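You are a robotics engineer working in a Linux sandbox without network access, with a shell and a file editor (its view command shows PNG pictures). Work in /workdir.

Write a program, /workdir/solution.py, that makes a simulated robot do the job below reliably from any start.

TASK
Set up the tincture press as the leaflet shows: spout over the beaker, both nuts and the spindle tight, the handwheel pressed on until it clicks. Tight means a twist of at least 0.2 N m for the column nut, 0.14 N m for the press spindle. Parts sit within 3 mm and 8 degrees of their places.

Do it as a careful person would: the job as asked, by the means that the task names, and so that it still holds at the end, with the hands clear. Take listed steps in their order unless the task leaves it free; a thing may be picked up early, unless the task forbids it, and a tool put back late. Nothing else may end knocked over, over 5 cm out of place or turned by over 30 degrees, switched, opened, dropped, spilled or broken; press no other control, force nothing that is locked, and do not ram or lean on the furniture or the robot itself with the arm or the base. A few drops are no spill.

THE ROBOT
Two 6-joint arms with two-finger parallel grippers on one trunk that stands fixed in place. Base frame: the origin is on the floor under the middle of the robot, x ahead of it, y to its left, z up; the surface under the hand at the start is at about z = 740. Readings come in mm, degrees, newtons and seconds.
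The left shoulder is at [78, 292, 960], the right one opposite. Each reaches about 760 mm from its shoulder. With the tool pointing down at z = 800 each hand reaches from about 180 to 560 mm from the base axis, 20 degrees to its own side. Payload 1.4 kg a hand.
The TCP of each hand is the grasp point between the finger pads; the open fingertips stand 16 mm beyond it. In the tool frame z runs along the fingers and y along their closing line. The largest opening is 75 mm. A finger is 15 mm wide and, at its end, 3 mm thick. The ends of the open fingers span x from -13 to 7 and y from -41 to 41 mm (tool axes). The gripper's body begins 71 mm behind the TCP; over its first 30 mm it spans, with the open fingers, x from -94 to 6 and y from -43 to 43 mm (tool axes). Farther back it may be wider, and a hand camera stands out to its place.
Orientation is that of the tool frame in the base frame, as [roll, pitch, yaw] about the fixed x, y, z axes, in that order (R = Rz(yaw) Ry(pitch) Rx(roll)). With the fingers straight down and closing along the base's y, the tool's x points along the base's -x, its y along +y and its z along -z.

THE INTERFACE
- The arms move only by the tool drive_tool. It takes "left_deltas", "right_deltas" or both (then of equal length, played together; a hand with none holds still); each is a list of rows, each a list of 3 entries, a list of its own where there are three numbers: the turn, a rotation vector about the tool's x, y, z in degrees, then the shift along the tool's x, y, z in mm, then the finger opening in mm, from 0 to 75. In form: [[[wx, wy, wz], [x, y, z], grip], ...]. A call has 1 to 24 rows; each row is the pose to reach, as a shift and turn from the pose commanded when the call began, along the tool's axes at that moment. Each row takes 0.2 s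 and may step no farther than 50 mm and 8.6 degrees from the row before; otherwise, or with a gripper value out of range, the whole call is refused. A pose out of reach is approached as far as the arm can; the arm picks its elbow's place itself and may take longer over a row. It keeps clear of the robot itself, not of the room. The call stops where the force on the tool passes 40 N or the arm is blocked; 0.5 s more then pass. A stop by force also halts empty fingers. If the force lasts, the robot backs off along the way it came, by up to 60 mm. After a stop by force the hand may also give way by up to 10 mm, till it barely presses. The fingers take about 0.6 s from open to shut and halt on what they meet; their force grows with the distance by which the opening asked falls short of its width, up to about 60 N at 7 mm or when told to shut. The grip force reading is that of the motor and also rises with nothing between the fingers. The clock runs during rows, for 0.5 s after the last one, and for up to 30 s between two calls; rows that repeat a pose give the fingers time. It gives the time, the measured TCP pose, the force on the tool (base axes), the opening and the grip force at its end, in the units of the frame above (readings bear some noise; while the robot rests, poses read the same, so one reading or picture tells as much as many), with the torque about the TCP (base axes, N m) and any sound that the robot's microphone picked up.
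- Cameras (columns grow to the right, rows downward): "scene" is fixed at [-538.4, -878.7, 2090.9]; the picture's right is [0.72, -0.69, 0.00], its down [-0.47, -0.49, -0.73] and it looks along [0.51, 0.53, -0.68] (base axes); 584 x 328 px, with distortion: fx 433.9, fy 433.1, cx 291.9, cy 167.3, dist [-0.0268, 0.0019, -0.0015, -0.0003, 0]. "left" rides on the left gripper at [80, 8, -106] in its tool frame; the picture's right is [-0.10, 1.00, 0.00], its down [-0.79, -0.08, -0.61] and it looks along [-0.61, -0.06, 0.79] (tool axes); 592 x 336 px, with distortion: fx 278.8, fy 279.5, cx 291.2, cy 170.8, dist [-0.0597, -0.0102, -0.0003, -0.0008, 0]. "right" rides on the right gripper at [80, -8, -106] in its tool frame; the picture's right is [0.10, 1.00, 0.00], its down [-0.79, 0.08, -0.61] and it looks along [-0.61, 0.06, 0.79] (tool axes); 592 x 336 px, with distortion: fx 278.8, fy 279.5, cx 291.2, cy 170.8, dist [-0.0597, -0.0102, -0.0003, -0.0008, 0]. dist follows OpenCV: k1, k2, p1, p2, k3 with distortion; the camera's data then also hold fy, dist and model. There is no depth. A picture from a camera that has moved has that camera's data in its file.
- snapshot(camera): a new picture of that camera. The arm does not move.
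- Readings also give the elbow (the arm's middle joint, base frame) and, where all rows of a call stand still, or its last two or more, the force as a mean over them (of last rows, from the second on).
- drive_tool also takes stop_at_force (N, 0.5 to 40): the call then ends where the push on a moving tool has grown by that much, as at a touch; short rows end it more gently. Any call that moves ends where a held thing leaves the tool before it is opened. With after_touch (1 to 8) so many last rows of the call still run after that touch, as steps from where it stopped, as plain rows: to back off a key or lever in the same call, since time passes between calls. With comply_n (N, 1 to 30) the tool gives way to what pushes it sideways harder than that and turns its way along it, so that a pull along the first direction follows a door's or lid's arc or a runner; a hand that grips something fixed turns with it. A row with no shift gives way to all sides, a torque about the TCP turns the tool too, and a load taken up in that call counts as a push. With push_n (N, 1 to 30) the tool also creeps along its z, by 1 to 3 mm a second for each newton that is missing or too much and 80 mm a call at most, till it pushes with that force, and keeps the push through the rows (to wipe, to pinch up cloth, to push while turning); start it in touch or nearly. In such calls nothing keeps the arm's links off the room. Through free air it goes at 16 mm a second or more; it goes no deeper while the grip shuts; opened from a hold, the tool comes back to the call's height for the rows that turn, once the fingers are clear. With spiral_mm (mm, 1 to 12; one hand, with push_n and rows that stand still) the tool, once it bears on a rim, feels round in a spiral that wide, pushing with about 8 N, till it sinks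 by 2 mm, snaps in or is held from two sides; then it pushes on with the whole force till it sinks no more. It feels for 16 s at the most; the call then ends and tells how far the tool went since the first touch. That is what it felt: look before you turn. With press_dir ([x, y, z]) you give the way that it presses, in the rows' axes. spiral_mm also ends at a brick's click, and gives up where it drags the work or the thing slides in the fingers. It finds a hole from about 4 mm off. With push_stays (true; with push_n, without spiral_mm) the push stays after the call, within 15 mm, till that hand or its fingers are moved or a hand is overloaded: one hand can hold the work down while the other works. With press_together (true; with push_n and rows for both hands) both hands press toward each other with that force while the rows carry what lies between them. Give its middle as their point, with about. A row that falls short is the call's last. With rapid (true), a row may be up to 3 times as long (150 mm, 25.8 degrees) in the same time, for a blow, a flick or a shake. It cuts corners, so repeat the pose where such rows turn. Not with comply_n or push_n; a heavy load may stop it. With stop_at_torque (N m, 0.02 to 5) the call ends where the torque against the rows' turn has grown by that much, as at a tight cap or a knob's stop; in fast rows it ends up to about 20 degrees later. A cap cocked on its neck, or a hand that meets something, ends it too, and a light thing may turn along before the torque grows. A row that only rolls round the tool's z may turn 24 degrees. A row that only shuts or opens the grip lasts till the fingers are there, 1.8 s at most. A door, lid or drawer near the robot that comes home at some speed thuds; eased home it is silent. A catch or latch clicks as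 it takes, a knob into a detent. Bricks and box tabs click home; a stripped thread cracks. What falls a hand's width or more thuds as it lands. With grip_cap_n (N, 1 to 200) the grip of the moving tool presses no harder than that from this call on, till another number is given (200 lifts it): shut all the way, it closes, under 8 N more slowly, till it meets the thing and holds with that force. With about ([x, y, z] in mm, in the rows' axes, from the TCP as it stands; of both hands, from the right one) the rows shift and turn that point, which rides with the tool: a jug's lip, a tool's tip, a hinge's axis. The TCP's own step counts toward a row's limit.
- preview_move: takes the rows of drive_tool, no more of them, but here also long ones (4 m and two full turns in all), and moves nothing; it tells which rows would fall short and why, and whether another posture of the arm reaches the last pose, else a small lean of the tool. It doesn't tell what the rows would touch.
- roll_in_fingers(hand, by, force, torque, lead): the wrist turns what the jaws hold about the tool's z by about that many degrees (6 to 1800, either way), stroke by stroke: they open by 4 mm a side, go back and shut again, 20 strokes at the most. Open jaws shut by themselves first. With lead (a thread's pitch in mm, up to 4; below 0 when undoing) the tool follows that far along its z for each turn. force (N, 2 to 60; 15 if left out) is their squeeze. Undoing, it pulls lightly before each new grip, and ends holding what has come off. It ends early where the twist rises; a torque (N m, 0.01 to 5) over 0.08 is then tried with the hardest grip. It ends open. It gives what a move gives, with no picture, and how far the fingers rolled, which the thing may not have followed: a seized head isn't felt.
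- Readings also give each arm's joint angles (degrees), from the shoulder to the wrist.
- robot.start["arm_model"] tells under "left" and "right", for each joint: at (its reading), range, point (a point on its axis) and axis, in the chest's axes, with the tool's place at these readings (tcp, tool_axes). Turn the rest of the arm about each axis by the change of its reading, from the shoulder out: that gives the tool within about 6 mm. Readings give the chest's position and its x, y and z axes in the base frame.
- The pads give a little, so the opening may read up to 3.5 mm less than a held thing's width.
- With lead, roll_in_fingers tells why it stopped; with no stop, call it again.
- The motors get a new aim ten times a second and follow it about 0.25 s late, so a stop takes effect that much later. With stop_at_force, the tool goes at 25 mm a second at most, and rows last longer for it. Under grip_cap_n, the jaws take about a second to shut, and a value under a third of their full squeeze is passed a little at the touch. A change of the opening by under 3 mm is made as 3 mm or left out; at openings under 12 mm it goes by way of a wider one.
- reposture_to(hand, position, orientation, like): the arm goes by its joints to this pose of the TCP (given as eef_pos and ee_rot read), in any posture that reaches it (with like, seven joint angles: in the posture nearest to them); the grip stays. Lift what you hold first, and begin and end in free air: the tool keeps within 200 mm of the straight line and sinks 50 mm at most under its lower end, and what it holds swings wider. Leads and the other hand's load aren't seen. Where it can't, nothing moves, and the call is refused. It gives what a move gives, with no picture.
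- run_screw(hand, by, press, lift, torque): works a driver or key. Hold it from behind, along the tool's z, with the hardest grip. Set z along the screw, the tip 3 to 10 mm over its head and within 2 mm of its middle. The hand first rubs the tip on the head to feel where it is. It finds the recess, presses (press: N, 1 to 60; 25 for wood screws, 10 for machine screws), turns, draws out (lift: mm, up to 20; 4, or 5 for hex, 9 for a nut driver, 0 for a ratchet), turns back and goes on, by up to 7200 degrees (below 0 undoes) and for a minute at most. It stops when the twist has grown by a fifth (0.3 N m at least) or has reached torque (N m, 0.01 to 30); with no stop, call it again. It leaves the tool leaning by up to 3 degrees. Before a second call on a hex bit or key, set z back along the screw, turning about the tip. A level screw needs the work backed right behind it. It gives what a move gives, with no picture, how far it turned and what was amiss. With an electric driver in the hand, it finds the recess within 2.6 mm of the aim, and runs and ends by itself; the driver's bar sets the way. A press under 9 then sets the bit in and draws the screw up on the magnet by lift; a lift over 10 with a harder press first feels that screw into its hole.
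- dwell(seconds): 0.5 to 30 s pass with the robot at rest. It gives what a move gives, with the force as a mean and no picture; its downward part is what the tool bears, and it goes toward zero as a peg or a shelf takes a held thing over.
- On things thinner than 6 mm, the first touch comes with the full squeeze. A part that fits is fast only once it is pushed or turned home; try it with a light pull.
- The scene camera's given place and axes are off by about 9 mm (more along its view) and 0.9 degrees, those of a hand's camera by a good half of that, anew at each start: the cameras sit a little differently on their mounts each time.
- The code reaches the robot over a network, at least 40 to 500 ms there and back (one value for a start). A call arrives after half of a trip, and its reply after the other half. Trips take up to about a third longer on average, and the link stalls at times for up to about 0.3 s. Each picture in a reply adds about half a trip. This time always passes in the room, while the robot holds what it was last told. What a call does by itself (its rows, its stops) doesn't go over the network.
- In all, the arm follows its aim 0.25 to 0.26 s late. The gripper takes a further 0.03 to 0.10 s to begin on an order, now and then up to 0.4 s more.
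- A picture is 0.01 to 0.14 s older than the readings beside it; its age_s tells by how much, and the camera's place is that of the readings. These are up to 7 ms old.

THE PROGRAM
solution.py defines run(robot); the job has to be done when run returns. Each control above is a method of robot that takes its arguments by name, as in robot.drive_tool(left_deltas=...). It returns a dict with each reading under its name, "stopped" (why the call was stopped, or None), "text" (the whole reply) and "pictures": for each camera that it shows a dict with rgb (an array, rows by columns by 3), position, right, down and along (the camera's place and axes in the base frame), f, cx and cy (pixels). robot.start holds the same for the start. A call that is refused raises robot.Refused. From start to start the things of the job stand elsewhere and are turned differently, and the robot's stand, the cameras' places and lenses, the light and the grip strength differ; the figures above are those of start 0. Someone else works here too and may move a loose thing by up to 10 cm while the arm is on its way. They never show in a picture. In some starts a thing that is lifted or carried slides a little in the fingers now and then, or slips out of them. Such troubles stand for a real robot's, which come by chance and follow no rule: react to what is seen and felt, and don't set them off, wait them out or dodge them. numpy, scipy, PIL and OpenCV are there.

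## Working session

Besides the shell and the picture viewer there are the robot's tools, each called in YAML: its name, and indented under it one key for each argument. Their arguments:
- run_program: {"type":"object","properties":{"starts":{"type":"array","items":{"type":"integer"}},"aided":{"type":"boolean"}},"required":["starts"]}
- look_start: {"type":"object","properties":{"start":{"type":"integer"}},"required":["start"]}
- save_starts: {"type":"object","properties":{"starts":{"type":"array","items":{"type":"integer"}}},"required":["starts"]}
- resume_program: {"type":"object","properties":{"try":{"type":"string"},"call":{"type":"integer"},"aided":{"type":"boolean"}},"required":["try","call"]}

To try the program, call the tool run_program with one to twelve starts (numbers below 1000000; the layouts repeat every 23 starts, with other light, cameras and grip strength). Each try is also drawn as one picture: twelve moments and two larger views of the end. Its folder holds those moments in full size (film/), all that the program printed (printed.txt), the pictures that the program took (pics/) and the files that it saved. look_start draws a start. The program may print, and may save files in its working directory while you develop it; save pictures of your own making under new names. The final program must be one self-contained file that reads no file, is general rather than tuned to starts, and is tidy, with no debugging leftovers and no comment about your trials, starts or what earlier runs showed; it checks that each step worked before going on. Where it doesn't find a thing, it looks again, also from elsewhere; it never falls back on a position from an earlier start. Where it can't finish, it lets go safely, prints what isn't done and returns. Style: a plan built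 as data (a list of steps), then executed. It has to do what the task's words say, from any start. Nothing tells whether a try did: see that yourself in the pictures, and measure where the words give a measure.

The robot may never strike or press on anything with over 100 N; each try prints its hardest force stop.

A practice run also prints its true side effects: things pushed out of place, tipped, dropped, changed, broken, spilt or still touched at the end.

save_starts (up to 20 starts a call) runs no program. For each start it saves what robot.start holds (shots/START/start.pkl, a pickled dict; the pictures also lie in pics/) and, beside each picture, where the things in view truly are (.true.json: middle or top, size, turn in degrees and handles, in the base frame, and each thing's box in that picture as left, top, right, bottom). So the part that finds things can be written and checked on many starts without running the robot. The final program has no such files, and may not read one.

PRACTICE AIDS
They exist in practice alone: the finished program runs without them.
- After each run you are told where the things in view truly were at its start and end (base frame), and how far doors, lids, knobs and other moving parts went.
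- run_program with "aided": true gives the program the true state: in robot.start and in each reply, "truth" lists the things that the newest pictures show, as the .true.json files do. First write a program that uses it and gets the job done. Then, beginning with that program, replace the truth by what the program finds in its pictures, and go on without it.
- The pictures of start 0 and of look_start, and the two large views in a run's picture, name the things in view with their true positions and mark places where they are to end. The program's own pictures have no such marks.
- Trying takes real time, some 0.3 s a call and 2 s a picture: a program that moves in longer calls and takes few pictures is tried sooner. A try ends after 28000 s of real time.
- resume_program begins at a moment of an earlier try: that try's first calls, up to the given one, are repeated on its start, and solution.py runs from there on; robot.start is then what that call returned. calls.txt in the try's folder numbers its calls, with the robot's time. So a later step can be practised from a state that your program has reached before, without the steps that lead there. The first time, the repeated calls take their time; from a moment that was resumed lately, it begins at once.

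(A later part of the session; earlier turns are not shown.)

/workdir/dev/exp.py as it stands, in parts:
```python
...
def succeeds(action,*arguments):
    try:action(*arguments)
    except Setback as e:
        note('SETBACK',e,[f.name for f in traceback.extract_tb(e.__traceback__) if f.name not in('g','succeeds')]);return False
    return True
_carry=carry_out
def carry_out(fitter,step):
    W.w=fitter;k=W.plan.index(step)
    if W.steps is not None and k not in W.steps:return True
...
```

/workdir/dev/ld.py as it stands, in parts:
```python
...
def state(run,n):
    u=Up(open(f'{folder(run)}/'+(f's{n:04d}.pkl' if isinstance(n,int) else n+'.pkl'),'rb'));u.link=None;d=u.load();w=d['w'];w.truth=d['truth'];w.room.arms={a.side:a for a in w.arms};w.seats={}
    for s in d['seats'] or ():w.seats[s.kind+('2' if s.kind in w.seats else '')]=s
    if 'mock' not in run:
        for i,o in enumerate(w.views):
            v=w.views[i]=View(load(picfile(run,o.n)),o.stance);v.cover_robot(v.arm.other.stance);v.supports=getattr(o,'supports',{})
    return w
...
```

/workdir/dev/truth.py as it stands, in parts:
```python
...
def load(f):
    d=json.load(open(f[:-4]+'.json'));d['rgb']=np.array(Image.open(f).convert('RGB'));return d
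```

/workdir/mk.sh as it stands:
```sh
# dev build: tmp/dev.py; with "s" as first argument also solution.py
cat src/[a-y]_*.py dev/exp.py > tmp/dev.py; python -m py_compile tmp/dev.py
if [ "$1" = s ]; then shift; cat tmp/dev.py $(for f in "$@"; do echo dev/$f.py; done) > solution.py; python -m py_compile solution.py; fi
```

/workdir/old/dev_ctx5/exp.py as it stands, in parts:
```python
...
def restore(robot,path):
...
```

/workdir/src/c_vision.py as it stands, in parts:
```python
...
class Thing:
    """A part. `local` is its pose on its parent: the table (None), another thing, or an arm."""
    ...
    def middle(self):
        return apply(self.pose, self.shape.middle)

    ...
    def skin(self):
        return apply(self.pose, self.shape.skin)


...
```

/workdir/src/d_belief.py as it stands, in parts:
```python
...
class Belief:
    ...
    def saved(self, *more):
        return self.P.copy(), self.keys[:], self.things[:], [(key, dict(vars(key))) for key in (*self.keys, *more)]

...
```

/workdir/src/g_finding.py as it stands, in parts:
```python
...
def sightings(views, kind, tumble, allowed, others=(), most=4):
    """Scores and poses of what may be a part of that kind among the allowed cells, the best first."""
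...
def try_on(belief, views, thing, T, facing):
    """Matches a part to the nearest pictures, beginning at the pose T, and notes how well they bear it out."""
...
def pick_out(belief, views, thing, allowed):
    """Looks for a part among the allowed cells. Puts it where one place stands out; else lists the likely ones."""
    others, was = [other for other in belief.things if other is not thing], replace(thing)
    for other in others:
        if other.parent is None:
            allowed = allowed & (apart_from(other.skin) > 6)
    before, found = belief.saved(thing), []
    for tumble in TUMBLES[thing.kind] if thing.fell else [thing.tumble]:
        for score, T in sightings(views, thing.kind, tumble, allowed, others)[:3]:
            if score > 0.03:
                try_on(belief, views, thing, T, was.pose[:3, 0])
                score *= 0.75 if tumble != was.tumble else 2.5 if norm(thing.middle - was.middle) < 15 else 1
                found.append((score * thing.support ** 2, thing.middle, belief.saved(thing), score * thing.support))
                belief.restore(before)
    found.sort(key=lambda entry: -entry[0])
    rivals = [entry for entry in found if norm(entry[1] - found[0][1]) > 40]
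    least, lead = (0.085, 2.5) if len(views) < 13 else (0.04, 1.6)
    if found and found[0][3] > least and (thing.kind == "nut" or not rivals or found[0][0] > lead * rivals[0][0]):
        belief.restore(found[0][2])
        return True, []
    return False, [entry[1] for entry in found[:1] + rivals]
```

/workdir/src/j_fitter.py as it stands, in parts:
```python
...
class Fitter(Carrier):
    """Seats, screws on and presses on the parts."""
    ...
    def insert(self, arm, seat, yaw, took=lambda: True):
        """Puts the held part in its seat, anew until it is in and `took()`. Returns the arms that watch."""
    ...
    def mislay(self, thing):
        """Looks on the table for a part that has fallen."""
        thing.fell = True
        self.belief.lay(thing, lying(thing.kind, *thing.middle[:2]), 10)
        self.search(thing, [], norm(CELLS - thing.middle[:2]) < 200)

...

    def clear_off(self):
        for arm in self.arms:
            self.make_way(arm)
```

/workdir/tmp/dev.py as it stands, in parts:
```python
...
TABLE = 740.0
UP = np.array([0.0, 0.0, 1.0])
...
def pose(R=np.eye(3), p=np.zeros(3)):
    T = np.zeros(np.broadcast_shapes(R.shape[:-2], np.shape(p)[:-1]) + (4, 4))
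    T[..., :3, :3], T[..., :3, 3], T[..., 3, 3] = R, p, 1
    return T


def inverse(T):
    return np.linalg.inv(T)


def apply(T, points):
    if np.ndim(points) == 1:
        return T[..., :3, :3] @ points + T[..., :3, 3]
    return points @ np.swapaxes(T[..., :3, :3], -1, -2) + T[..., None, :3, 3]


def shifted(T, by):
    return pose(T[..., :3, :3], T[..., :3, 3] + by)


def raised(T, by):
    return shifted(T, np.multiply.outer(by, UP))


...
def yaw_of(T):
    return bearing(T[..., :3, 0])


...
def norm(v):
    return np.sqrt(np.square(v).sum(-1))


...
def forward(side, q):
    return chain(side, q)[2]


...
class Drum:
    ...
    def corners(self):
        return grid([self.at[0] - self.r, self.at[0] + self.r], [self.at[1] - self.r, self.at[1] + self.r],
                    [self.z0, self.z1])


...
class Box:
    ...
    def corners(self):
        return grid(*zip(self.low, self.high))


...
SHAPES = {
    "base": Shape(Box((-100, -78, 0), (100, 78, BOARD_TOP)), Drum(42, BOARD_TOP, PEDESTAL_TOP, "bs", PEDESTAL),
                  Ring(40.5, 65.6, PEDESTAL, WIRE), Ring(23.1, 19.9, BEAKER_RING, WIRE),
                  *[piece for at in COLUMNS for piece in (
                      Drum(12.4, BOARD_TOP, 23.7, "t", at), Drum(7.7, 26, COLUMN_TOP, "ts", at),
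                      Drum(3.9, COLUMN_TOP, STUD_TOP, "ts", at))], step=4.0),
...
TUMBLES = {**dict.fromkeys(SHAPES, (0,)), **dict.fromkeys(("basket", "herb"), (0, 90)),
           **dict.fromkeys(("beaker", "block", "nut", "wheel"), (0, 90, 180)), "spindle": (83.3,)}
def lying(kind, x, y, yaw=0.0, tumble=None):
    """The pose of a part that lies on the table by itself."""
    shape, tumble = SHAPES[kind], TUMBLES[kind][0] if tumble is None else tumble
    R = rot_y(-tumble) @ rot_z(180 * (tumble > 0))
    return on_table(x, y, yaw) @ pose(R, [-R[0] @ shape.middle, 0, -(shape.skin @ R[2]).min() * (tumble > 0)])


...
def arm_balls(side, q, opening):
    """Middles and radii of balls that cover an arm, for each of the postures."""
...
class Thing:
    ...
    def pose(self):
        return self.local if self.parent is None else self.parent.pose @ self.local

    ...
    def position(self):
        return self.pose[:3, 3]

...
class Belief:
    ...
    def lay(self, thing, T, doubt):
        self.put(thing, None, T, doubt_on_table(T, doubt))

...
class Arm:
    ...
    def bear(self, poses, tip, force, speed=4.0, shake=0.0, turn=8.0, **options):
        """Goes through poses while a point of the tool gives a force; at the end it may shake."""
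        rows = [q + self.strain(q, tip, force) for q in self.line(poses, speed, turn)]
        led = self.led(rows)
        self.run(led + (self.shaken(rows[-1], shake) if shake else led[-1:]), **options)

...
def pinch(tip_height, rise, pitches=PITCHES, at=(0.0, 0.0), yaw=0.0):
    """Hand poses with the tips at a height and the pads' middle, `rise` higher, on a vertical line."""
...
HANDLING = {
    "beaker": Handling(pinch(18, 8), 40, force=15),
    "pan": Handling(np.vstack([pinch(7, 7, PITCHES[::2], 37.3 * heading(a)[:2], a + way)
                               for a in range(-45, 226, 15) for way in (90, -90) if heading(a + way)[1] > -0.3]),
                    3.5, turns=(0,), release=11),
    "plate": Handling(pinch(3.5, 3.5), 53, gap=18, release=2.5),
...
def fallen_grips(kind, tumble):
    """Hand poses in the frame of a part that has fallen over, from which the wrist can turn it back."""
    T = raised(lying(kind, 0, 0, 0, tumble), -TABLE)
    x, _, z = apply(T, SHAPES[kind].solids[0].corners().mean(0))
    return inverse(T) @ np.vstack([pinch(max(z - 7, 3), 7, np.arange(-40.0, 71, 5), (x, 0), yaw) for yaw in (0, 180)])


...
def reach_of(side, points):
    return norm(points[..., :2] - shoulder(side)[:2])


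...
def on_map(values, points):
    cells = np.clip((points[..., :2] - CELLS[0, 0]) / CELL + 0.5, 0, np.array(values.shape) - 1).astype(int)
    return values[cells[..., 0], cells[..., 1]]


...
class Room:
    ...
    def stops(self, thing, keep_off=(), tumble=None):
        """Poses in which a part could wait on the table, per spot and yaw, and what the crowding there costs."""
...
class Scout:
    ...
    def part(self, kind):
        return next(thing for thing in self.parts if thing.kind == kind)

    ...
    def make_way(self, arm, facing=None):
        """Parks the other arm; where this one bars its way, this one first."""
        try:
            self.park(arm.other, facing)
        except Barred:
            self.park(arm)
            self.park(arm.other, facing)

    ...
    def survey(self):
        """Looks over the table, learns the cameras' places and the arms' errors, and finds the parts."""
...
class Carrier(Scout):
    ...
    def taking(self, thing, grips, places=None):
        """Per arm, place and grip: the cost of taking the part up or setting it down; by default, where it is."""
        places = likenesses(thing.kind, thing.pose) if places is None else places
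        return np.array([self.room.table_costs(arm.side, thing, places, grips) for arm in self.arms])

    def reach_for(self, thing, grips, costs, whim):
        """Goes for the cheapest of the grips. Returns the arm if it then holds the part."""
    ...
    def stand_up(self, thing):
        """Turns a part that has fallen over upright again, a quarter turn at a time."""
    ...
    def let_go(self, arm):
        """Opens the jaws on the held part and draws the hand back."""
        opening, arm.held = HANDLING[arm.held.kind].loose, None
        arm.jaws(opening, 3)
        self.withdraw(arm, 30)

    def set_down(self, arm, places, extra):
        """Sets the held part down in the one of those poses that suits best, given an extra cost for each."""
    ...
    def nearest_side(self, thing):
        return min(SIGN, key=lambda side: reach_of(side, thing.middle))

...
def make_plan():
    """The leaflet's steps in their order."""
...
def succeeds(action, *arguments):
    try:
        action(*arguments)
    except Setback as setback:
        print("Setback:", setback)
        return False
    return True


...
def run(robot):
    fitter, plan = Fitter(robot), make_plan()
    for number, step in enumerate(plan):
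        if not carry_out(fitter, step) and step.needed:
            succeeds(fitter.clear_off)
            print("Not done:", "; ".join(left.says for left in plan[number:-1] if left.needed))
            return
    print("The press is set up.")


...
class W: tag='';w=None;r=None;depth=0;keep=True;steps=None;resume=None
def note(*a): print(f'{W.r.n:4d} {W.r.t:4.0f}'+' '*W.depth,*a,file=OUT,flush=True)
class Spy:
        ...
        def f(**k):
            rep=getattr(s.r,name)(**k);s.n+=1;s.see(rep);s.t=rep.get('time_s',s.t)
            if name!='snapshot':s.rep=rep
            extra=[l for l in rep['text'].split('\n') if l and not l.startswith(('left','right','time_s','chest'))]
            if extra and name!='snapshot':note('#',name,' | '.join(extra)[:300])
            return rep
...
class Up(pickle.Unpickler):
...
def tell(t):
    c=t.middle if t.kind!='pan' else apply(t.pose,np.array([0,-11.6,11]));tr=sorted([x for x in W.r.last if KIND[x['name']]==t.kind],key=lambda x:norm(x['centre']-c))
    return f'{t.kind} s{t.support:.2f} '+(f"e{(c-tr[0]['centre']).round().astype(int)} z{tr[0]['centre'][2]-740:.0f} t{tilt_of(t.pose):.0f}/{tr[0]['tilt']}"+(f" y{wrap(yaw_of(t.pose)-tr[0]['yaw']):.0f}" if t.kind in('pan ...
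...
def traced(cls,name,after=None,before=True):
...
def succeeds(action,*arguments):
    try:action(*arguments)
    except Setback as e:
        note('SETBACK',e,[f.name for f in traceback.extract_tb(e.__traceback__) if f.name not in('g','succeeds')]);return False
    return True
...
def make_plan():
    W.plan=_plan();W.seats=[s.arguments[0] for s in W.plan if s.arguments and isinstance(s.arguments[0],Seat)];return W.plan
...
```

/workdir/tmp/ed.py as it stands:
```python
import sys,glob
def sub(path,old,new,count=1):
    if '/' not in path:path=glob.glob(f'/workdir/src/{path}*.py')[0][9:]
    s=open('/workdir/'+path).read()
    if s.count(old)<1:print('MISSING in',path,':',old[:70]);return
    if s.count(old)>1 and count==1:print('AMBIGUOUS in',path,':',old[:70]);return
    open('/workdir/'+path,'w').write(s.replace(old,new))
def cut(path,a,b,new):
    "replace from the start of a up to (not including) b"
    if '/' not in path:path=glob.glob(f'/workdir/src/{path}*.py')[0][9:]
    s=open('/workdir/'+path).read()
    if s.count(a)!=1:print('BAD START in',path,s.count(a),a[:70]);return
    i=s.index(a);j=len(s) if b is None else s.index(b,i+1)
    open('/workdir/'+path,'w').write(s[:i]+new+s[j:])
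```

```bash
cd /workdir; cat > dev/x11.py <<'EOF'

def topple(w,thing,tumble):
    for attempt in range(4):
        grips=HANDLING[thing.kind].grips if thing.tumble==0 else fallen_grips(thing.kind,thing.tumble)
        places,crowding=w.room.stops(thing,(),tumble)
        onward=(w.taking(thing,grips,places)+crowding[...,None]).min((1,2),initial=np.inf)
        arm=w.reach_for(thing,grips,w.taking(thing,grips)+onward[:,None],0)
        if arm:
            w.set_down(arm,places,crowding);return
traced(Carrier,'stand_up',lambda w,r,t:tell(t));traced(Fitter,'mislay',lambda w,r,t:tell(t))
def run(robot):
    W.r=Spy(robot);w=W.w=Fitter(W.r);make_plan();w.survey()
    near=lambda k:min((t for t in w.things if t.kind==k),key=lambda t:reach_of(w.nearest_side(t),t.middle))
    jobs=[('beaker',[90]),('herb',[90]),('basket',[90]),('block',[90])] if w.base.position[1]>0 else [('nut',[90]),('beaker',[90,180]),('wheel',[90]),('herb',[90])]
    for k,ts in jobs:
        t=near(k);note('STEP',k,ts)
        try:
            for u in ts:topple(w,t,u);note('TOPPLED',tell(t))
            for a in w.arms:w.make_way(a)
            t.local=shifted(t.local,[25,-20,0]);w.mislay(t);w.stand_up(t)
        except Setback as e:
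            note('SETBACK',e,[f.name for f in traceback.extract_tb(e.__traceback__) if f.name!='g']);any(succeeds(w.recover) for _ in range(3))
        except Exception:note(traceback.format_exc())
    note('END')
EOF
sh mk.sh s x11; for s in 12 13 14 15 26 30 32 34 41 43 6 8; do echo -n "$s: "; grep -h "> survey" runs/021_start$s/notes.txt >/dev/null; python - <<EOF
import sys;sys.path.insert(0,'/workdir/dev')
from ld import *
w=state('021_start$s','step01') if 0 else Up(open('/workdir/runs/021_start$s/step01.pkl','rb'))
w.link=None;w=w.load()['w']
print(w.base.position.round(),{t.kind:int(reach_of(w.nearest_side(t),t.middle)) for t in w.things if t.kind in('beaker','herb','basket','block','nut','wheel')})
EOF
done; sed -n 1,12p dev/mock.py
```

```text
12: [578. -32. 740.] {'block': 438, 'herb': 456, 'wheel': 359, 'basket': 321, 'nut': 485, 'beaker': 315}
13: [ 415. -197.  740.] {'block': 560, 'herb': 539, 'wheel': 374, 'basket': 448, 'nut': 530, 'beaker': 226}
14: [528.  39. 740.] {'block': 460, 'herb': 297, 'wheel': 263, 'basket': 612, 'nut': 544, 'beaker': 355}
15: [553. -14. 740.] {'block': 448, 'herb': 306, 'wheel': 349, 'basket': 350, 'nut': 371, 'beaker': 322}
26: [555.  10. 740.] {'block': 468, 'herb': 568, 'wheel': 252, 'basket': 486, 'nut': 391, 'beaker': 610}
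30: [ 427. -460.  740.] {'block': 503, 'herb': 469, 'wheel': 204, 'basket': 582, 'nut': 513, 'beaker': 346}
32: [538. -48. 740.] {'block': 261, 'herb': 380, 'wheel': 387, 'basket': 486, 'nut': 480, 'beaker': 355}
34: [ 410. -181.  740.] {'block': 521, 'herb': 469, 'wheel': 495, 'basket': 354, 'nut': 272, 'beaker': 324}
41: [475. -58. 740.] {'block': 414, 'herb': 516, 'wheel': 426, 'basket': 517, 'nut': 668, 'beaker': 640}
43: [508. 138. 740.] {'block': 350, 'herb': 549, 'wheel': 341, 'basket': 510, 'nut': 424, 'beaker': 281}
6: [ 449. -231.  740.] {'block': 198, 'herb': 372, 'wheel': 309, 'nut': 512, 'beaker': 250, 'basket': 297}
8: [480. -79. 740.] {'block': 315, 'herb': 284, 'wheel': 464, 'basket': 474, 'nut': 535, 'beaker': 210}
# kinematic stand-in for the robot: python dev/mock.py LAYOUT; runs solution.py in tmp/mock/LAYOUT
import os;os.environ['OPENBLAS_NUM_THREADS']=os.environ['OMP_NUM_THREADS']='1'
import sys,pickle,time,types,numpy as np,cv2;cv2.setNumThreads(1);sys.path.insert(0,'/workdir/dev')
from truth import truth,KIND
L=int(sys.argv[1]);d=f'/workdir/tmp/mock/{L}';os.makedirs(d,exist_ok=True);os.chdir(d)
S=types.ModuleType('S');sys.modules['S']=S;exec(compile(open(os.environ.get('SOL','/workdir/tmp/dev.py')).read(),'/workdir/tmp/dev.py','exec'),S.__dict__);globals().update({k:v for k,v in S.__dict__.items() if k[0]!='_' and k not in('KIND','d','S','L')})
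NAME={v:k for k,v in KIND.items()};rng=np.random.default_rng(L)
HOME=dict(beaker=[(0,-45.5,20)],pan=[(0,22,62)],plate=[(0,22,65)],basket=[(0,22,65)],herb=[(0,22,75)],piston=[(0,22,123)],block=[(0,22,148)],bar=[(0,22,178.5)],nut=[(72,22,196.3),(-72,22,196.3)],spindle=[(0,22,163.5)],wheel=[(0,22,239)])
import warnings;warnings.simplefilter('ignore',UserWarning)
ENTRY=dict(beaker=4,pan=6,plate=12,basket=12,herb=60,piston=12,block=5,bar=26.5,nut=8.7,spindle=37,wheel=10)
class Mock:
    class Refused(Exception):pass
```

```bash
cd /workdir; sed -i "s/jobs=.*/jobs=[('beaker',[90]),('herb',[90]),('block',[90])] if w.base.position[1]>10 else [('basket',[90]),('nut',[90]),('beaker',[90,180]),('wheel',[90])]/" dev/x11.py; sh mk.sh s x11
```

```text
(no output)
```

run_program:
  starts: [14,15]
  aided: true

```text
start 14: the program ran to its end; ended at 218 s after 87 calls; force stops 0; side effects: none; picture: runs/024_start14/film.png
truly, at the start (base frame, mm): press base middle [527.0, 39.0, 842.0], turned -124.0 degrees; small beaker middle [410.0, -248.0, 760.0], turned 136.0 degrees; drip pan middle [390.0, 437.0, 751.0], turned -169.0 degrees; drain plate middle [350.0, -41.0, 745.0], turned 23.0 degrees; press basket middle [664.0, 403.0, 775.0], turned 160.0 degrees; herb bundle middle [348.0, 214.0, 764.0], turned -136.0 degrees; press piston middle [573.0, 385.0, 755.0], turned 29.0 degrees; pressure block middle [520.0, 256.0, 752.0], turned 11.0 degrees; crossbar middle [452.0, -144.0, 751.0], turned -12.0 degrees; column nut middle [320.0, -143.0, 747.0], turned 141.0 degrees; column nut middle [573.0, -117.0, 747.0], turned -86.0 degrees; press spindle middle [408.0, -427.0, 751.0], turned -26.0 degrees; handwheel middle [325.0, -301.0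, 749.0], turned 60.0 degrees; screw rest middle [488.0, -300.0, 757.0], turned -90.0 degrees
truly, at the end (base frame, mm): press base middle [527.0, 39.0, 842.0], turned -124.0 degrees; small beaker middle [410.0, -248.0, 760.0], turned 136.0 degrees; drip pan middle [390.0, 437.0, 751.0], turned -169.0 degrees; drain plate middle [350.0, -41.0, 745.0], turned 23.0 degrees; press basket middle [664.0, 403.0, 775.0], turned 160.0 degrees; herb bundle middle [350.0, 199.0, 764.0], turned 53.0 degrees; press piston middle [573.0, 385.0, 755.0], turned 29.0 degrees; pressure block middle [456.0, 219.0, 762.0], turned -179.0 degrees; crossbar middle [452.0, -144.0, 751.0], turned -12.0 degrees; column nut middle [320.0, -143.0, 747.0], turned 141.0 degrees; column nut middle [573.0, -117.0, 747.0], turned -86.0 degrees; press spindle middle [408.0, -427.0, 751.0], turned -26.0 degrees; handwheel middle [325.0, -301.0, 749.0], turned 60.0 degrees; screw rest middle [488.0, -300.0, 757.0], turned -90.0 degrees; cleaning cloth middle [483.0, -692.0, 921.0], its own corners [[413.0, -614.0, 913.0], [409.0, -624.0, 919.0], [394.0, -632.0, 922.0], [418.0, -613.0, 929.0]], 27% lying open; leaflet middle [809.0, 19.0, 873.0], turned -96.0 degrees

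start 15: the program ran to its end; ended at 551 s after 201 calls; force stops 0; side effects: none; picture: runs/024_start15/film.png
truly, at the start (base frame, mm): press base middle [556.0, -10.0, 842.0], turned -90.0 degrees; small beaker middle [377.0, -379.0, 760.0], turned -68.0 degrees; drip pan middle [590.0, 187.0, 751.0], turned 122.0 degrees; drain plate middle [724.0, 310.0, 745.0], turned -144.0 degrees; press basket middle [395.0, 404.0, 775.0], turned 44.0 degrees; herb bundle middle [355.0, 204.0, 764.0], turned -119.0 degrees; press piston middle [541.0, 472.0, 755.0], turned -179.0 degrees; pressure block middle [419.0, 28.0, 752.0], turned 104.0 degrees; crossbar middle [686.0, -5.0, 751.0], turned 89.0 degrees; column nut middle [458.0, -322.0, 747.0], turned -58.0 degrees; column nut middle [376.0, -92.0, 747.0], turned -155.0 degrees; press spindle middle [544.0, -227.0, 751.0], turned -30.0 degrees; handwheel middle [401.0, -195.0, 749.0], turned 12.0 degrees; screw rest middle [538.0, -350.0, 757.0], turned -90.0 degrees; cleaning cloth middle [533.0, -742.0, 921.0], its own corners [[463.0, -664.0, 913.0], [459.0, -674.0, 919.0], [444.0, -682.0, 922.0], [468.0, -663.0, 929.0]], 27% lying open
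truly, at the end (base frame, mm): press base middle [556.0, -10.0, 842.0], turned -90.0 degrees; small beaker middle [377.0, -379.0, 760.0], turned -68.0 degrees; drip pan middle [590.0, 187.0, 751.0], turned 122.0 degrees; drain plate middle [724.0, 310.0, 745.0], turned -144.0 degrees; press basket middle [453.0, 318.0, 769.0], turned 15.0 degrees; herb bundle middle [355.0, 204.0, 764.0], turned -119.0 degrees; press piston middle [541.0, 472.0, 755.0], turned -179.0 degrees; pressure block middle [419.0, 28.0, 752.0], turned 104.0 degrees; crossbar middle [686.0, -5.0, 751.0], turned 89.0 degrees; column nut middle [458.0, -322.0, 747.0], turned -58.0 degrees; column nut middle [376.0, -92.0, 747.0], turned -155.0 degrees; press spindle middle [544.0, -227.0, 751.0], turned -30.0 degrees; handwheel middle [401.0, -195.0, 749.0], turned 12.0 degrees; screw rest middle [538.0, -350.0, 757.0], turned -90.0 degrees
```

```bash
cd /workdir; for s in 14 15; do grep -v "#" runs/024_start$s/notes.txt | sed -n '/STEP/,$p' | cut -c1-190; done
```

```text
  17   19 STEP beaker [90]
  17   19 SETBACK the arms cannot get there ['run', 'topple', 'reach_for', 'best']
  17   19 recover
  19   44 STEP herb [90]
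  22   52  see l
  22   52  search herb (.) .
  22   52  > search True herb s0.77 e[-2  3  0] z24 t0/0
  22   52 > confirm True herb s0.77 e[-2  3  0] z24 t0/0
  22   52 grasp L herb [-0.  0.  0.]p180 [-7.  0. 44.]p50
  24   55  see l herb s0.73 e[-2  3  0] z24 t0/0
  27   62  see l herb s0.74 e[-2  3  0] z24 t0/0
  30   68  see l herb s0.74 e[-2  5  1] z65 t1/1
  30   68 > grasp True local[29.5  1.7 32.7] open48.0 pitch49 herb s0.74 e[-2  5  1] z65 t1/1
  30   68 set_down L . .
  33   76  see l herb s0.76 e[-3  0  2] z53 t88/88
  35   82  let_go L
  38   86  see l herb s0.70 e[-4  1  0] z24 t90/90
  38   86 TOPPLED herb s0.70 e[-4  1  0] z24 t90/90
  39   92 mislay herb
  39   92  search herb () .
  39   92   examine [374.  181.5 764. ] 279.7
  41   94    see l
  41   94  > search True herb s0.64 e[-1  2  0] z24 t90/90
  41   94 > mislay herb s0.64 e[-1  2  0] z24 t90/90
  41   94 stand_up herb
  44  112   see r
  44  112   search herb (.) .
  44  112   > search True herb s0.32 e[-4 -6  0] z24 t90/90
  44  112  > confirm True herb s0.32 e[-4 -6  0] z24 t90/90
  44  112  grasp R herb [-0. -0.  0.]p180 [-9. -0. 30.]p40
  46  115   see r herb s0.48 e[-3 -3  0] z24 t90/90
  49  122   see r herb s0.26 e[-3 -3  0] z24 t90/90
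  51  126   see r herb s0.33 e[-4 -3  0] z24 t90/90
  54  132   see r herb s0.45 e[-4 -5  1] z62 t89/89
  54  132  > grasp True local[-13.6  -0.3  25.4] open48.5 pitch49 herb s0.45 e[-4 -5  2] z62 t93/89
  54  132  set_down R . .
  57  141   see r herb s0.37 e[-2  1  8] z49 t2/5
  59  148   let_go R
  62  151   see r herb s0.51 e[-1  1  0] z24 t0/0
  62  151 > stand_up herb s0.51 e[-1  1  0] z24 t0/0
  62  151 STEP block [90]
  66  164  see l
  66  164  search block (.) .
  66  164  > search True block s0.87 e[-1  3  0] z12 t0/0
  66  164 > confirm True block s0.87 e[-1  3  0] z12 t0/0
  66  164 grasp L block [0. 0. 0.]p180 [-6.  0. 22.]p50
  68  166  see l block s0.82 e[-2  3  0] z12 t0/0
  71  173  see l block s0.77 e[-2  3  0] z12 t0/0
  74  178  see l block s0.78 e[-3  3  0] z56 t0/0
  74  178 > grasp True local[13.3  1.4 18.7] open43.0 pitch50 block s0.78 e[-3  3  0] z56 t0/0
  74  178 set_down L . .
  77  187  see l block s0.84 e[-2  3  1] z56 t90/89
  79  194  let_go L
  82  197  see l block s0.61 e[-2  3  0] z22 t90/90
  82  197 TOPPLED block s0.61 e[-2  3  0] z22 t90/90
  83  201 mislay block
  83  201  search block () .
  83  201   examine [479. 202. 752.] 270.0
  85  204    see l
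  85  204  > search True block s0.90 e[-2  3  0] z22 t90/90
  85  204 > mislay block s0.90 e[-2  3  0] z22 t90/90
  85  204 stand_up block
  85  204 SETBACK the arms cannot get there ['run', 'stand_up', 'reach_for', 'best']
  85  204 recover
  87  217 END
  17   21 STEP basket [90]
  20   51  see l
  20   51  search basket (.) .
  20   51  > search True basket s0.72 e[-1  5  0] z35 t0/0
  20   51 > confirm True basket s0.72 e[-1  5  0] z35 t0/0
  20   51 grasp L basket [ 0. -0.  0.]p180 [-6.  0. 61.]p50
  22   54  see l basket s0.68 e[-1  5  0] z35 t0/0
  24   57  see l basket s0.78 e[-1  5  0] z35 t0/0
  27   63  see l basket s0.87 e[-4  3  1] z71 t4/2
  27   63 > grasp True local[46.4  0.1 41.5] open57.4 pitch49 basket s0.87 e[-4  3  1] z71 t4/2
  27   63 set_down L . .
  30   71  see l basket s0.73 e[-7  6  0] z54 t88/85
  32   78  let_go L
  35   82  see l basket s0.63 e[-5  7  0] z29 t90/90
  35   82 TOPPLED basket s0.63 e[-5  7  0] z29 t90/90
  36   86 mislay basket
  36   86  search basket () .
  36   86   examine [472.9 304.5 775. ] 294.7
  38   89    see l
  38   89   examine [470. 400. 750.] 294.7
  40   91    see l
  40   91   examine [621.3  80.1 768.7] 294.7
  42   95    see l
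  42   95   examine [470. 200. 750.] 294.7
  44   99    see l
  44   99   examine [361.2 -95.  775. ] 294.7
  47  107    see r
  47  107   examine [ 353.8 -199.8  775. ] 294.7
  49  110    see r
  49  110   examine [650. 400. 750.] 294.7
  52  118    see l
  52  118   examine [650. 200. 750.] 294.7
  54  122    see l
  54  122   examine [290. 400. 750.] 294.7
  56  128    see l
  56  128   examine [290. 200. 750.] 294.7
  58  133    see l
  58  133   examine [243.6 -71.7 768.7] 294.7
  61  142    see r
  61  142   examine [470.   0. 750.] 294.7
  64  152    see l
  64  152   examine [650.   0. 750.] 294.7
  66  157    see l
  66  157   examine [290.   0. 750.] 294.7
  68  163    see l
  68  163   examine [ 470. -200.  750.] 294.7
  71  173    see r
  71  173  > search True basket s0.77 e[-4  4  0] z29 t89/90
  71  173 > mislay basket s0.77 e[-4  4  0] z29 t89/90
  71  173 stand_up basket
  74  190   see l
  74  190   search basket (.) .
  74  190    examine [345.4 211.3 775. ] 294.7
  76  194     see l
  76  194    examine [449.1 319.7 768.6] 294.7
  78  199     see l
  78  199    examine [611.7  81.4 768.7] 294.7
  80  205     see l
  80  205    examine [ 397.9 -184.7  768.7] 294.7
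  83  213     see r
  83  213    examine [470. 400. 750.] 294.7
  86  220     see l
  86  220    examine [470. 200. 750.] 294.7
  88  224     see l
  88  224    examine [290. 400. 750.] 294.7
  90  228     see l
  90  228   > search True basket s0.73 e[-4  2  0] z29 t90/90
  90  228  > confirm False basket s0.73 e[-4  2  0] z29 t90/90
  92  242   see l
  92  242   search basket (.) .
  92  242    examine [351.9 202.5 775. ] 294.7
  94  247     see l
  94  247    examine [448.8 319.9 768.6] 294.7
  96  252     see l
  96  252    examine [470. 400. 750.] 294.7
  98  255     see l
  98  255    examine [470. 200. 750.] 294.7
 100  259     see l
 100  259    examine [290. 400. 750.] 294.7
 102  263     see l
 102  263    examine [650. 400. 750.] 294.7
 104  267     see l
 104  267    examine [650. 200. 750.] 294.7
 106  271     see l
 106  271    examine [470.   0. 750.] 294.7
 108  276     see l
 108  276    examine [ 390.5 -192.8  768.7] 294.7
 111  285     see r
 111  285    examine [290.   0. 750.] 294.7
 114  293     see l
 114  293    examine [ 110.5 -150.7  768.7] 294.7
 117  304     see r
 117  304    examine [650.   0. 750.] 294.7
 120  316     see l
 120  316   > search True basket s0.70 e[-6  3  0] z29 t90/90
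 120  316  > confirm False basket s0.70 e[-6  3  0] z29 t90/90
 122  332   see l
 122  332   search basket (.) .
 122  332    examine [343.7 203.2 768.9] 294.7
 124  339     see l
 124  339    examine [447.4 321.3 768.6] 294.7
 126  344     see l
 126  344    examine [ 390.  -144.4  768.7] 294.7
 129  351     see r
 129  351    examine [470. 400. 750.] 294.7
 132  358     see l
 132  358   > search True basket s0.63 e[-6  4  0] z29 t90/90
 132  358  > confirm False basket s0.63 e[-6  4  0] z29 t90/90
 134  372   see l
 134  372   search basket (.) .
 134  372    examine [345.5 215.3 775. ] 294.7
 136  376     see l
 136  376    examine [446.7 322.2 768.9] 294.7
 138  381     see l
 138  381    examine [530.4 163.8 768.7] 294.7
 140  385     see l
 140  385    examine [648.3  89.4 768.7] 294.7
 142  390     see l
 142  390    examine [470. 400. 750.] 294.7
 144  394     see l
 144  394    examine [470. 200. 750.] 294.7
 146  398     see l
 146  398    examine [290. 400. 750.] 294.7
 148  403     see l
 148  403    examine [650. 400. 750.] 294.7
 150  408     see l
 150  408    examine [650. 200. 750.] 294.7
 152  413     see l
 152  413    examine [ 560.5 -205.6  768.8] 294.7
 155  422     see r
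 155  422    examine [ 394.4 -182.7  768.7] 294.7
 157  428     see r
 157  428    examine [470.   0. 750.] 294.7
 160  436     see l
 160  436    examine [290.   0. 750.] 294.7
 162  442     see l
 162  442   > search True basket s0.45 e[-6  4 -1] z29 t90/90
 162  442  > confirm False basket s0.45 e[-6  4 -1] z29 t90/90
 164  456   see l
 164  456   search basket (.) .
 164  456    examine [444.3 325.5 768.5] 294.7
 166  461     see l
 166  461    examine [470. 400. 750.] 294.7
 168  464     see l
 168  464    examine [ 390.  -140.2  768.7] 294.7
 171  471     see r
 171  471    examine [253.6 -50.9 775. ] 294.7
 173  475     see r
 173  475    examine [470. 200. 750.] 294.7
 176  483     see l
 176  483    examine [290. 400. 750.] 294.7
 178  487     see l
 178  487    examine [290. 200. 750.] 294.7
 180  491     see l
 180  491    examine [650. 400. 750.] 294.7
 182  496     see l
 182  496    examine [650. 200. 750.] 294.7
 184  501     see l
 184  501    examine [470.   0. 750.] 294.7
 186  506     see l
 186  506    examine [650.   0. 750.] 294.7
 188  512     see l
 188  512    examine [ 470. -200.  750.] 294.7
 191  520     see r
 191  520    examine [ 290. -200.  750.] 294.7
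 193  525     see r
 193  525   > search True basket s0.68 e[-336 -428    0] z29 t90/90
 193  525  > confirm False basket s0.68 e[-336 -428    0] z29 t90/90
 193  525 SETBACK the arms cannot get there ['run', 'stand_up', 'reach_for', 'best']
 193  525 recover
 195  538 STEP nut [90]
 195  538 SETBACK the arms cannot get there ['run', 'topple', 'reach_for', 'best']
 195  538 recover
 197  543 STEP beaker [90, 180]
 197  543 SETBACK the arms cannot get there ['run', 'topple', 'reach_for', 'best']
 197  543 recover
 199  547 STEP wheel [90]
 199  547 SETBACK the arms cannot get there ['run', 'topple', 'reach_for', 'best']
 199  547 recover
 201  551 END
```

```bash
cd /workdir; sed -n 1,69p src/g_finding.py; python dev/ld.py 024_start15 38:basket 74:basket 78:basket 35:basket
```

```text
# ---------------------------------------------------------------- finding the parts

# Brightness, red against green and yellow against blue, as logarithms and compared with the table.
TONES = {"block": (-0.8, 0.51, 0.51), "plate": (-0.7, -0.58, -0.99), "herb": (-1.0, -0.19, 0.3),
         "wheel": (-1.35, -0.04, -0.15), "piston": (0.15, -0.04, -0.11), "base": (-1.0, 0.33, 0.3),
         "rest": (-0.5, 0.22, 0.35), "pan": (-0.2, -0.06, -0.18), "bar": (0.25, -0.06, -0.18),
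         "basket": (-0.85, -0.01, -0.02), "nut": (-0.45, 0.24, 0.95), "spindle": (-0.1, -0.06, -0.16),
         "beaker": (-0.05, -0.1, -0.15)}
LANDMARKS = ("block", "plate", "herb", "wheel", "piston", "rest")
# The yaws that a part's footprint tells apart, and the further turns that only its edges do.
YAWS = {"base": ((0, 30, 60, 90, 120, 150), span(180, 6)), "bar": (span(87, 6), (0, -3, 3)),
        "rest": (span(45, 15), (0, -7, 7)), "spindle": (span(85, 10), (0, -5, 5, 180, 175, 185)),
        "pan": ((0,), span(180, 10))}
IN_REACH = np.min([reach_of(side, CELLS) for side in SIGN], 0) < 790


def from_above(view, height, others=()):
    """The picture's tones over the table's cells, as if all in it were at one height, and which cells it shows."""
    points = apply(inverse(view.camera()), np.dstack([CELLS, np.full(CELLS.shape[:2], TABLE + height)]))
    uv = view.project(points)
    tones = np.log(view.sample(uv) + 8) @ np.array([[1 / 3, 1, 0.5], [1 / 3, -1, 0.5], [1 / 3, 0, -1]], np.float32)
    pieces = [apply(thing.pose, np.vstack(solid.skin())) for thing in others for solid in thing.shape.solids]
    tall = cv2.erode(view.depths([piece for piece in pieces if piece[:, 2].max() > TABLE + 45]), np.ones((9, 9), np.uint8))
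    ahead = (points[..., 2] > 40) & (norm(points) < 800)
    return tones, ahead & view.shows(uv, points[..., 2]) & (points[..., 2] < tall[view.index(uv)] + 30)


def table_tone(views):
    """The commonest tone where the table is bound to be."""
    middle = (np.abs(CELLS[..., 0] - 430) < 190) & (np.abs(CELLS[..., 1]) < 450)
    return np.median(np.vstack([tones[shown & middle] for tones, shown in (from_above(v, 0) for v in views)]), 0)


@functools.lru_cache(maxsize=None)
def footprint(kind, yaw, tumble):
    """Masks of the cells that a part covers, and of those just around it."""
    shape = SHAPES[kind]
    steps = span(1.1 * shape.radius + 20, CELL)
    body = np.zeros((len(steps), len(steps)), np.uint8)
    for solid in shape.solids[:3 if kind == "spindle" else 1]:
        points = 0.85 * apply(lying(kind, 0, 0, yaw, tumble), np.vstack(solid.skin()))[:, 1::-1]
        cv2.fillConvexPoly(body, cv2.convexHull((16 * (points - steps[0]) / CELL).astype(np.int32)), 1, shift=4)
    apart = CELL * cv2.distanceTransform(1 - body, cv2.DIST_L2, 3) - 0.15 * shape.high[1]
    return [(mask / mask.sum()).astype(np.float32) for mask in (body, (apart > 5) & (apart < 18))]


def colour_fit(views, kind, yaws, tumble, others):
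    """For each yaw and cell: how much it looks like a part of that colour with bare table around it."""
    tone, height = np.array(TONES[kind]), 0.6 * SHAPES[kind].solids[0].corners()[:, 2].max()
    if on_its_side(tumble):
        height = Thing(kind, lying(kind, 0, 0, 0, tumble)).middle[2] - TABLE
    layers = np.zeros((3, *CELLS.shape[:2]), np.float32)
    for view in views:
        tones, shown = from_above(view, height, others)
        shown = shown * (300 / np.maximum(norm(CELLS - view.camera()[:2, 3]), 300)) ** 2
        alike, bare, shaded = (np.exp(-0.5 * np.square((tones - view.arm.table_tone - mean) / spread).sum(-1))
                               for mean, spread in ((tone, [0.45, 0.035, 0.045] + np.abs(tone) * [0, 0.2, 0.22]),
                                                    (0, (0.35, 0.04, 0.05)), (0, (0.7, 0.045, 0.06))))
        layers += shown * np.array([np.ones(bare.shape), np.maximum(alike - bare, 0), shaded])

    def share(layer, mask):
        return cv2.filter2D(layer / np.maximum(layers[0], 0.3), -1, mask) / np.maximum(
            cv2.filter2D(np.minimum(layers[0] / 0.3, 1), -1, mask), 0.7)

    return np.array([share(layers[1], body) * share(layers[2], around) ** 2
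                     for body, around in (footprint(kind, yaw, tumble) for yaw in yaws)])
```

View /workdir/tmp/a.png

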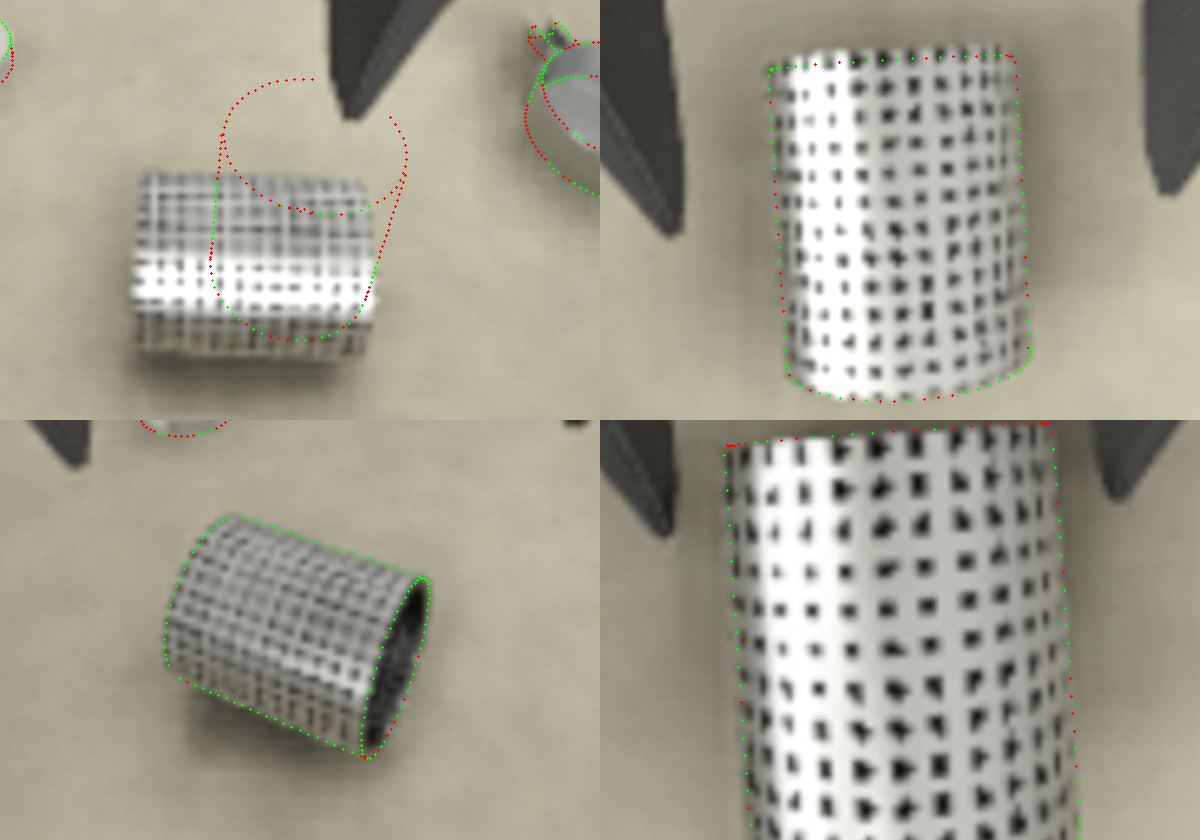

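```bash
cd /workdir; cat > tmp/t58.py <<'EOF'
import sys;sys.path.insert(0,'/workdir/dev')
from ld import *
w=state('024_start14',85);t=w.part('block');w.belief.lay(t,lying('block',456,219,-179,90),3)
w=state('024_start14',82);t=w.part('block')
print(t.middle,yaw_of(t.pose),t.pose[:3,2])
for kind,tum in(('block',90),('beaker',90),('nut',90),('wheel',90),('basket',90),('herb',90),('beaker',180),('block',180),('nut',180),('wheel',180)):
    g=fallen_grips(kind,tum);P=np.r_[np.arange(-40,71,5),np.arange(-40,71,5)]
    def ok(T):
        q=T@g;pts=[]
        out=[]
        for H in q:
            qq=np.array([0.,16,82,82,90,0]);F=forward('left',qq);p,r=arm_balls('left',qq,HANDLING[kind].width+10);p=apply(H@inverse(F),p);hand=norm(p-H[:3,3])<130
            out.append((p[hand,2]-r[hand]-TABLE).min())
        return np.array(out)
    a=ok(lying(kind,0,0,0,tum));b=ok(lying(kind,0,0,0,tum-90))
    pb=np.array([np.degrees(np.arctan2(-H[2,0]*1,-H[2,2])) for H in lying(kind,0,0,0,tum-90)@g])
    print(kind,tum,[(int(p),int(round(x)),int(round(y)),int(round(z))) for p,x,y,z in zip(P,a,pb,b) if x>-4 and z>-4])
EOF
python tmp/t58.py
```

```text
[453.96 222.04 761.62] -90.10852410851683 [-0.01  1.   -0.  ]
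block 90 [(55, 15, -35, 1), (60, 15, -30, 0), (65, 15, -25, -1), (70, 15, -20, -2), (-25, 15, 65, -3), (-20, 15, 70, -1)]
beaker 90 [(50, 13, -40, 1), (55, 13, -35, 9), (60, 13, -30, 8), (65, 13, -25, 7), (70, 13, -20, 6), (-40, 4, 50, -3), (-35, 13, 55, 0), (-30, 13, 60, 4), (-25, 13, 65, 5), (-20, 13, 70, 6), (-15, 13, 75, 0)]
nut 90 [(55, 6, -35, -2), (60, 6, -30, -3), (65, 6, -25, -4)]
wheel 90 [(55, 21, -35, 1), (60, 21, -30, 0), (65, 21, -25, -1), (70, 21, -20, -2), (-25, 21, 65, -3), (-20, 21, 70, -2)]
basket 90 [(40, 22, -50, -3), (45, 22, -45, 6), (50, 22, -40, 16), (55, 22, -35, 24), (60, 22, -30, 23), (65, 22, -25, 22), (70, 22, -20, 21), (-40, 13, 50, 12), (-35, 22, 55, 15), (-30, 22, 60, 19), (-25, 22, 65, 20), (-20, 22, 70, 22), (-15, 22, 75, 15), (-10, 22, 80, 4)]
herb 90 [(50, 17, -40, 5), (55, 17, -35, 13), (60, 17, -30, 12), (65, 17, -25, 11), (70, 17, -20, 10), (-40, 8, 50, 1), (-35, 17, 55, 4), (-30, 17, 60, 8), (-25, 17, 65, 9), (-20, 17, 70, 11), (-15, 17, 75, 4)]
beaker 180 [(50, 13, -40, 0), (55, 13, -35, 8), (60, 13, -30, 8), (65, 13, -25, 7), (70, 13, -20, 6), (-40, 4, 50, -4), (-35, 13, 55, 0), (-30, 13, 60, 4), (-25, 13, 65, 5), (-20, 13, 70, 6), (-15, 13, 75, 0)]
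block 180 [(50, 5, -40, 2), (55, 5, -35, 10), (60, 5, -30, 10), (65, 5, -25, 9), (70, 5, -20, 8), (-40, -3, 50, -2), (-35, 5, 55, 2), (-30, 5, 60, 6), (-25, 5, 65, 7), (-20, 5, 70, 8), (-15, 5, 75, 2)]
nut 180 [(55, 3, -35, 2), (60, 3, -30, 1), (65, 3, -25, 1), (70, 3, -20, -1), (-30, 3, 60, -3), (-25, 3, 65, -1), (-20, 3, 70, 0)]
wheel 180 [(45, 3, -45, 0), (50, 3, -40, 9), (55, 3, -35, 17), (60, 3, -30, 16), (65, 3, -25, 16), (70, 3, -20, 14), (-35, 3, 55, 8), (-30, 3, 60, 12), (-25, 3, 65, 14), (-20, 3, 70, 15), (-15, 3, 75, 9), (-10, 3, 80, -3)]
```

```bash
cd /workdir/tmp && cat > e22.py <<'EOF'
from ed import *
sub('f_','''    x, _, z = apply(T, SHAPES[kind].solids[0].corners().mean(0))
    return inverse(T) @ np.vstack([pinch(max(z - 7, 3), 7, np.arange(-40.0, 71, 5), (x, 0), yaw) for yaw in (0, 180)])''',
'''    points = apply(T, np.outer([1, 1.4], SHAPES[kind].solids[0].corners().mean(0)))
    pitches = np.r_[-40.0:-10:5, 45:71:5]
    return inverse(T) @ np.vstack([pinch(max(z - 7, 3), 7, pitches, (x, 0), yaw) for x, _, z in points for yaw in (0, 180)])''')
sub('g_','''        height = Thing(kind, lying(kind, 0, 0, 0, tumble)).middle[2] - TABLE
''','''        height = Thing(kind, lying(kind, 0, 0, 0, tumble)).middle[2] - TABLE
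        tone = np.array(BRIGHT_STEEL) if kind == "basket" else tone
''')
sub('g_','''LANDMARKS = ''','''BRIGHT_STEEL = (0.0, -0.06, -0.16)  # the basket's wall where the light falls on it
LANDMARKS = ''')
cut('g_','''    before, found = belief.saved(thing), []''','''    found.sort(key=lambda entry: -entry[0])
    rivals''','''    before, found = belief.saved(thing), []
    tries = [(score * (1 if tumble == was.tumble else 0.75), T)
             for tumble in (TUMBLES[thing.kind] if thing.fell else [thing.tumble])
             for score, T in sightings(views, thing.kind, tumble, allowed, others)[:3] if score > 0.03]
    for score, T in tries + [(0.055, was.pose)] * (thing in belief.things):
        try_on(belief, views, thing, T, was.pose[:3, 0])
        score *= 2.5 if thing.tumble == was.tumble and norm(thing.middle - was.middle) < 15 else 1
        if on_map(allowed, thing.middle) or score > 0.13:
            found.append((score * thing.support ** 2, thing.middle, belief.saved(thing), score * thing.support))
        belief.restore(before)
''')
sub('j_','''    def clear_off(self):
        for arm in self.arms:
            self.make_way(arm)''','''    def lower_and_let_go(self, arm):
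        """As a last resort: lowers what a hand holds until it rests on something."""
        if arm.held is not None:
            with contextlib.suppress(Setback):
                arm.bear([raised(arm.pose, TABLE - arm.held.skin[:, 2].min())], 0 * UP, 0 * UP, stop_at_force=12)
            self.let_go(arm)

    def clear_off(self):
        for arm in self.arms:
            self.make_way(arm)''')
sub('k_','''    except Setback as setback:
        print("Setback:", setback)''','''    except Exception as setback:
        print("Setback:", setback)''')
sub('k_','''            succeeds(fitter.clear_off)
''','''            for arm in fitter.arms:
                succeeds(fitter.lower_and_let_go, arm)
            succeeds(fitter.clear_off)
''')
sub('dev/exp.py','''return False
    return True
_carry''','''return False
    except Exception:
        note('SETBACK EXC',traceback.format_exc());return False
    return True
_carry''')
EOF
python e22.py; cd ..; sh mk.sh; sed -n '/^def pick_out/,$p' src/g_finding.py; grep -n "class Thing" -A48 src/c_vision.py
```

```text
def pick_out(belief, views, thing, allowed):
    """Looks for a part among the allowed cells. Puts it where one place stands out; else lists the likely ones."""
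    others, was = [other for other in belief.things if other is not thing], replace(thing)
    for other in others:
        if other.parent is None:
            allowed = allowed & (apart_from(other.skin) > 6)
    before, found = belief.saved(thing), []
    tries = [(score * (1 if tumble == was.tumble else 0.75), T)
             for tumble in (TUMBLES[thing.kind] if thing.fell else [thing.tumble])
             for score, T in sightings(views, thing.kind, tumble, allowed, others)[:3] if score > 0.03]
    for score, T in tries + [(0.055, was.pose)] * (thing in belief.things):
        try_on(belief, views, thing, T, was.pose[:3, 0])
        score *= 2.5 if thing.tumble == was.tumble and norm(thing.middle - was.middle) < 15 else 1
        if on_map(allowed, thing.middle) or score > 0.13:
            found.append((score * thing.support ** 2, thing.middle, belief.saved(thing), score * thing.support))
        belief.restore(before)
    found.sort(key=lambda entry: -entry[0])
    rivals = [entry for entry in found if norm(entry[1] - found[0][1]) > 40]
    least, lead = (0.085, 2.5) if len(views) < 13 else (0.04, 1.6)
    if found and found[0][3] > least and (thing.kind == "nut" or not rivals or found[0][0] > lead * rivals[0][0]):
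        belief.restore(found[0][2])
        return True, []
    return False, [entry[1] for entry in found[:1] + rivals]
54:class Thing:
55-    """A part. `local` is its pose on its parent: the table (None), another thing, or an arm."""
56-    kind: str
57-    local: np.ndarray
58-    parent: object = None
59-    support: float = 0.0  # the share of its outline that the last pictures bore out
60-    fell: bool = False
61-
62-    def nudge(self, step):
63-        self.local = self.local @ pose(p=self.shape.middle) @ screw_motion(step) @ pose(p=-self.shape.middle)
64-
65-    @property
66-    def shape(self):
67-        return SHAPES[self.kind]
68-
69-    @property
70-    def pose(self):
71-        return self.local if self.parent is None else self.parent.pose @ self.local
72-
73-    @property
74-    def tumble(self):
75-        return min(TUMBLES[self.kind], key=lambda tumble: abs(tumble - tilt_of(self.pose)))
76-
77-    @property
78-    def position(self):
79-        return self.pose[:3, 3]
80-
81-    @property
82-    def middle(self):
83-        return apply(self.pose, self.shape.middle)
84-
85-    @property
86-    def skin(self):
87-        return apply(self.pose, self.shape.skin)
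88-
89-
90-class View:
91-    """A picture from a hand's camera."""
92-
93-    def __init__(self, picture, stance):
94-        self.stance, self.arm, self.rgb = stance, stance.arm, picture["rgb"]
95-        self.image = cv2.GaussianBlur(self.rgb.astype(np.float32), (0, 0), 0.6)
96-        self.focal = np.array([picture["f"], picture.get("fy", picture["f"])])
97-        self.centre = np.array([picture["cx"], picture["cy"]])
98-        self.lens = picture.get("dist", [0.0] * 5)
99-        self.size = np.array(self.rgb.shape[1::-1])
100-        self.free_depth = np.full(self.rgb.shape[:2], FAR, np.float32)
101-        self.edge_maps, self.supports = {}, {}
102-
```

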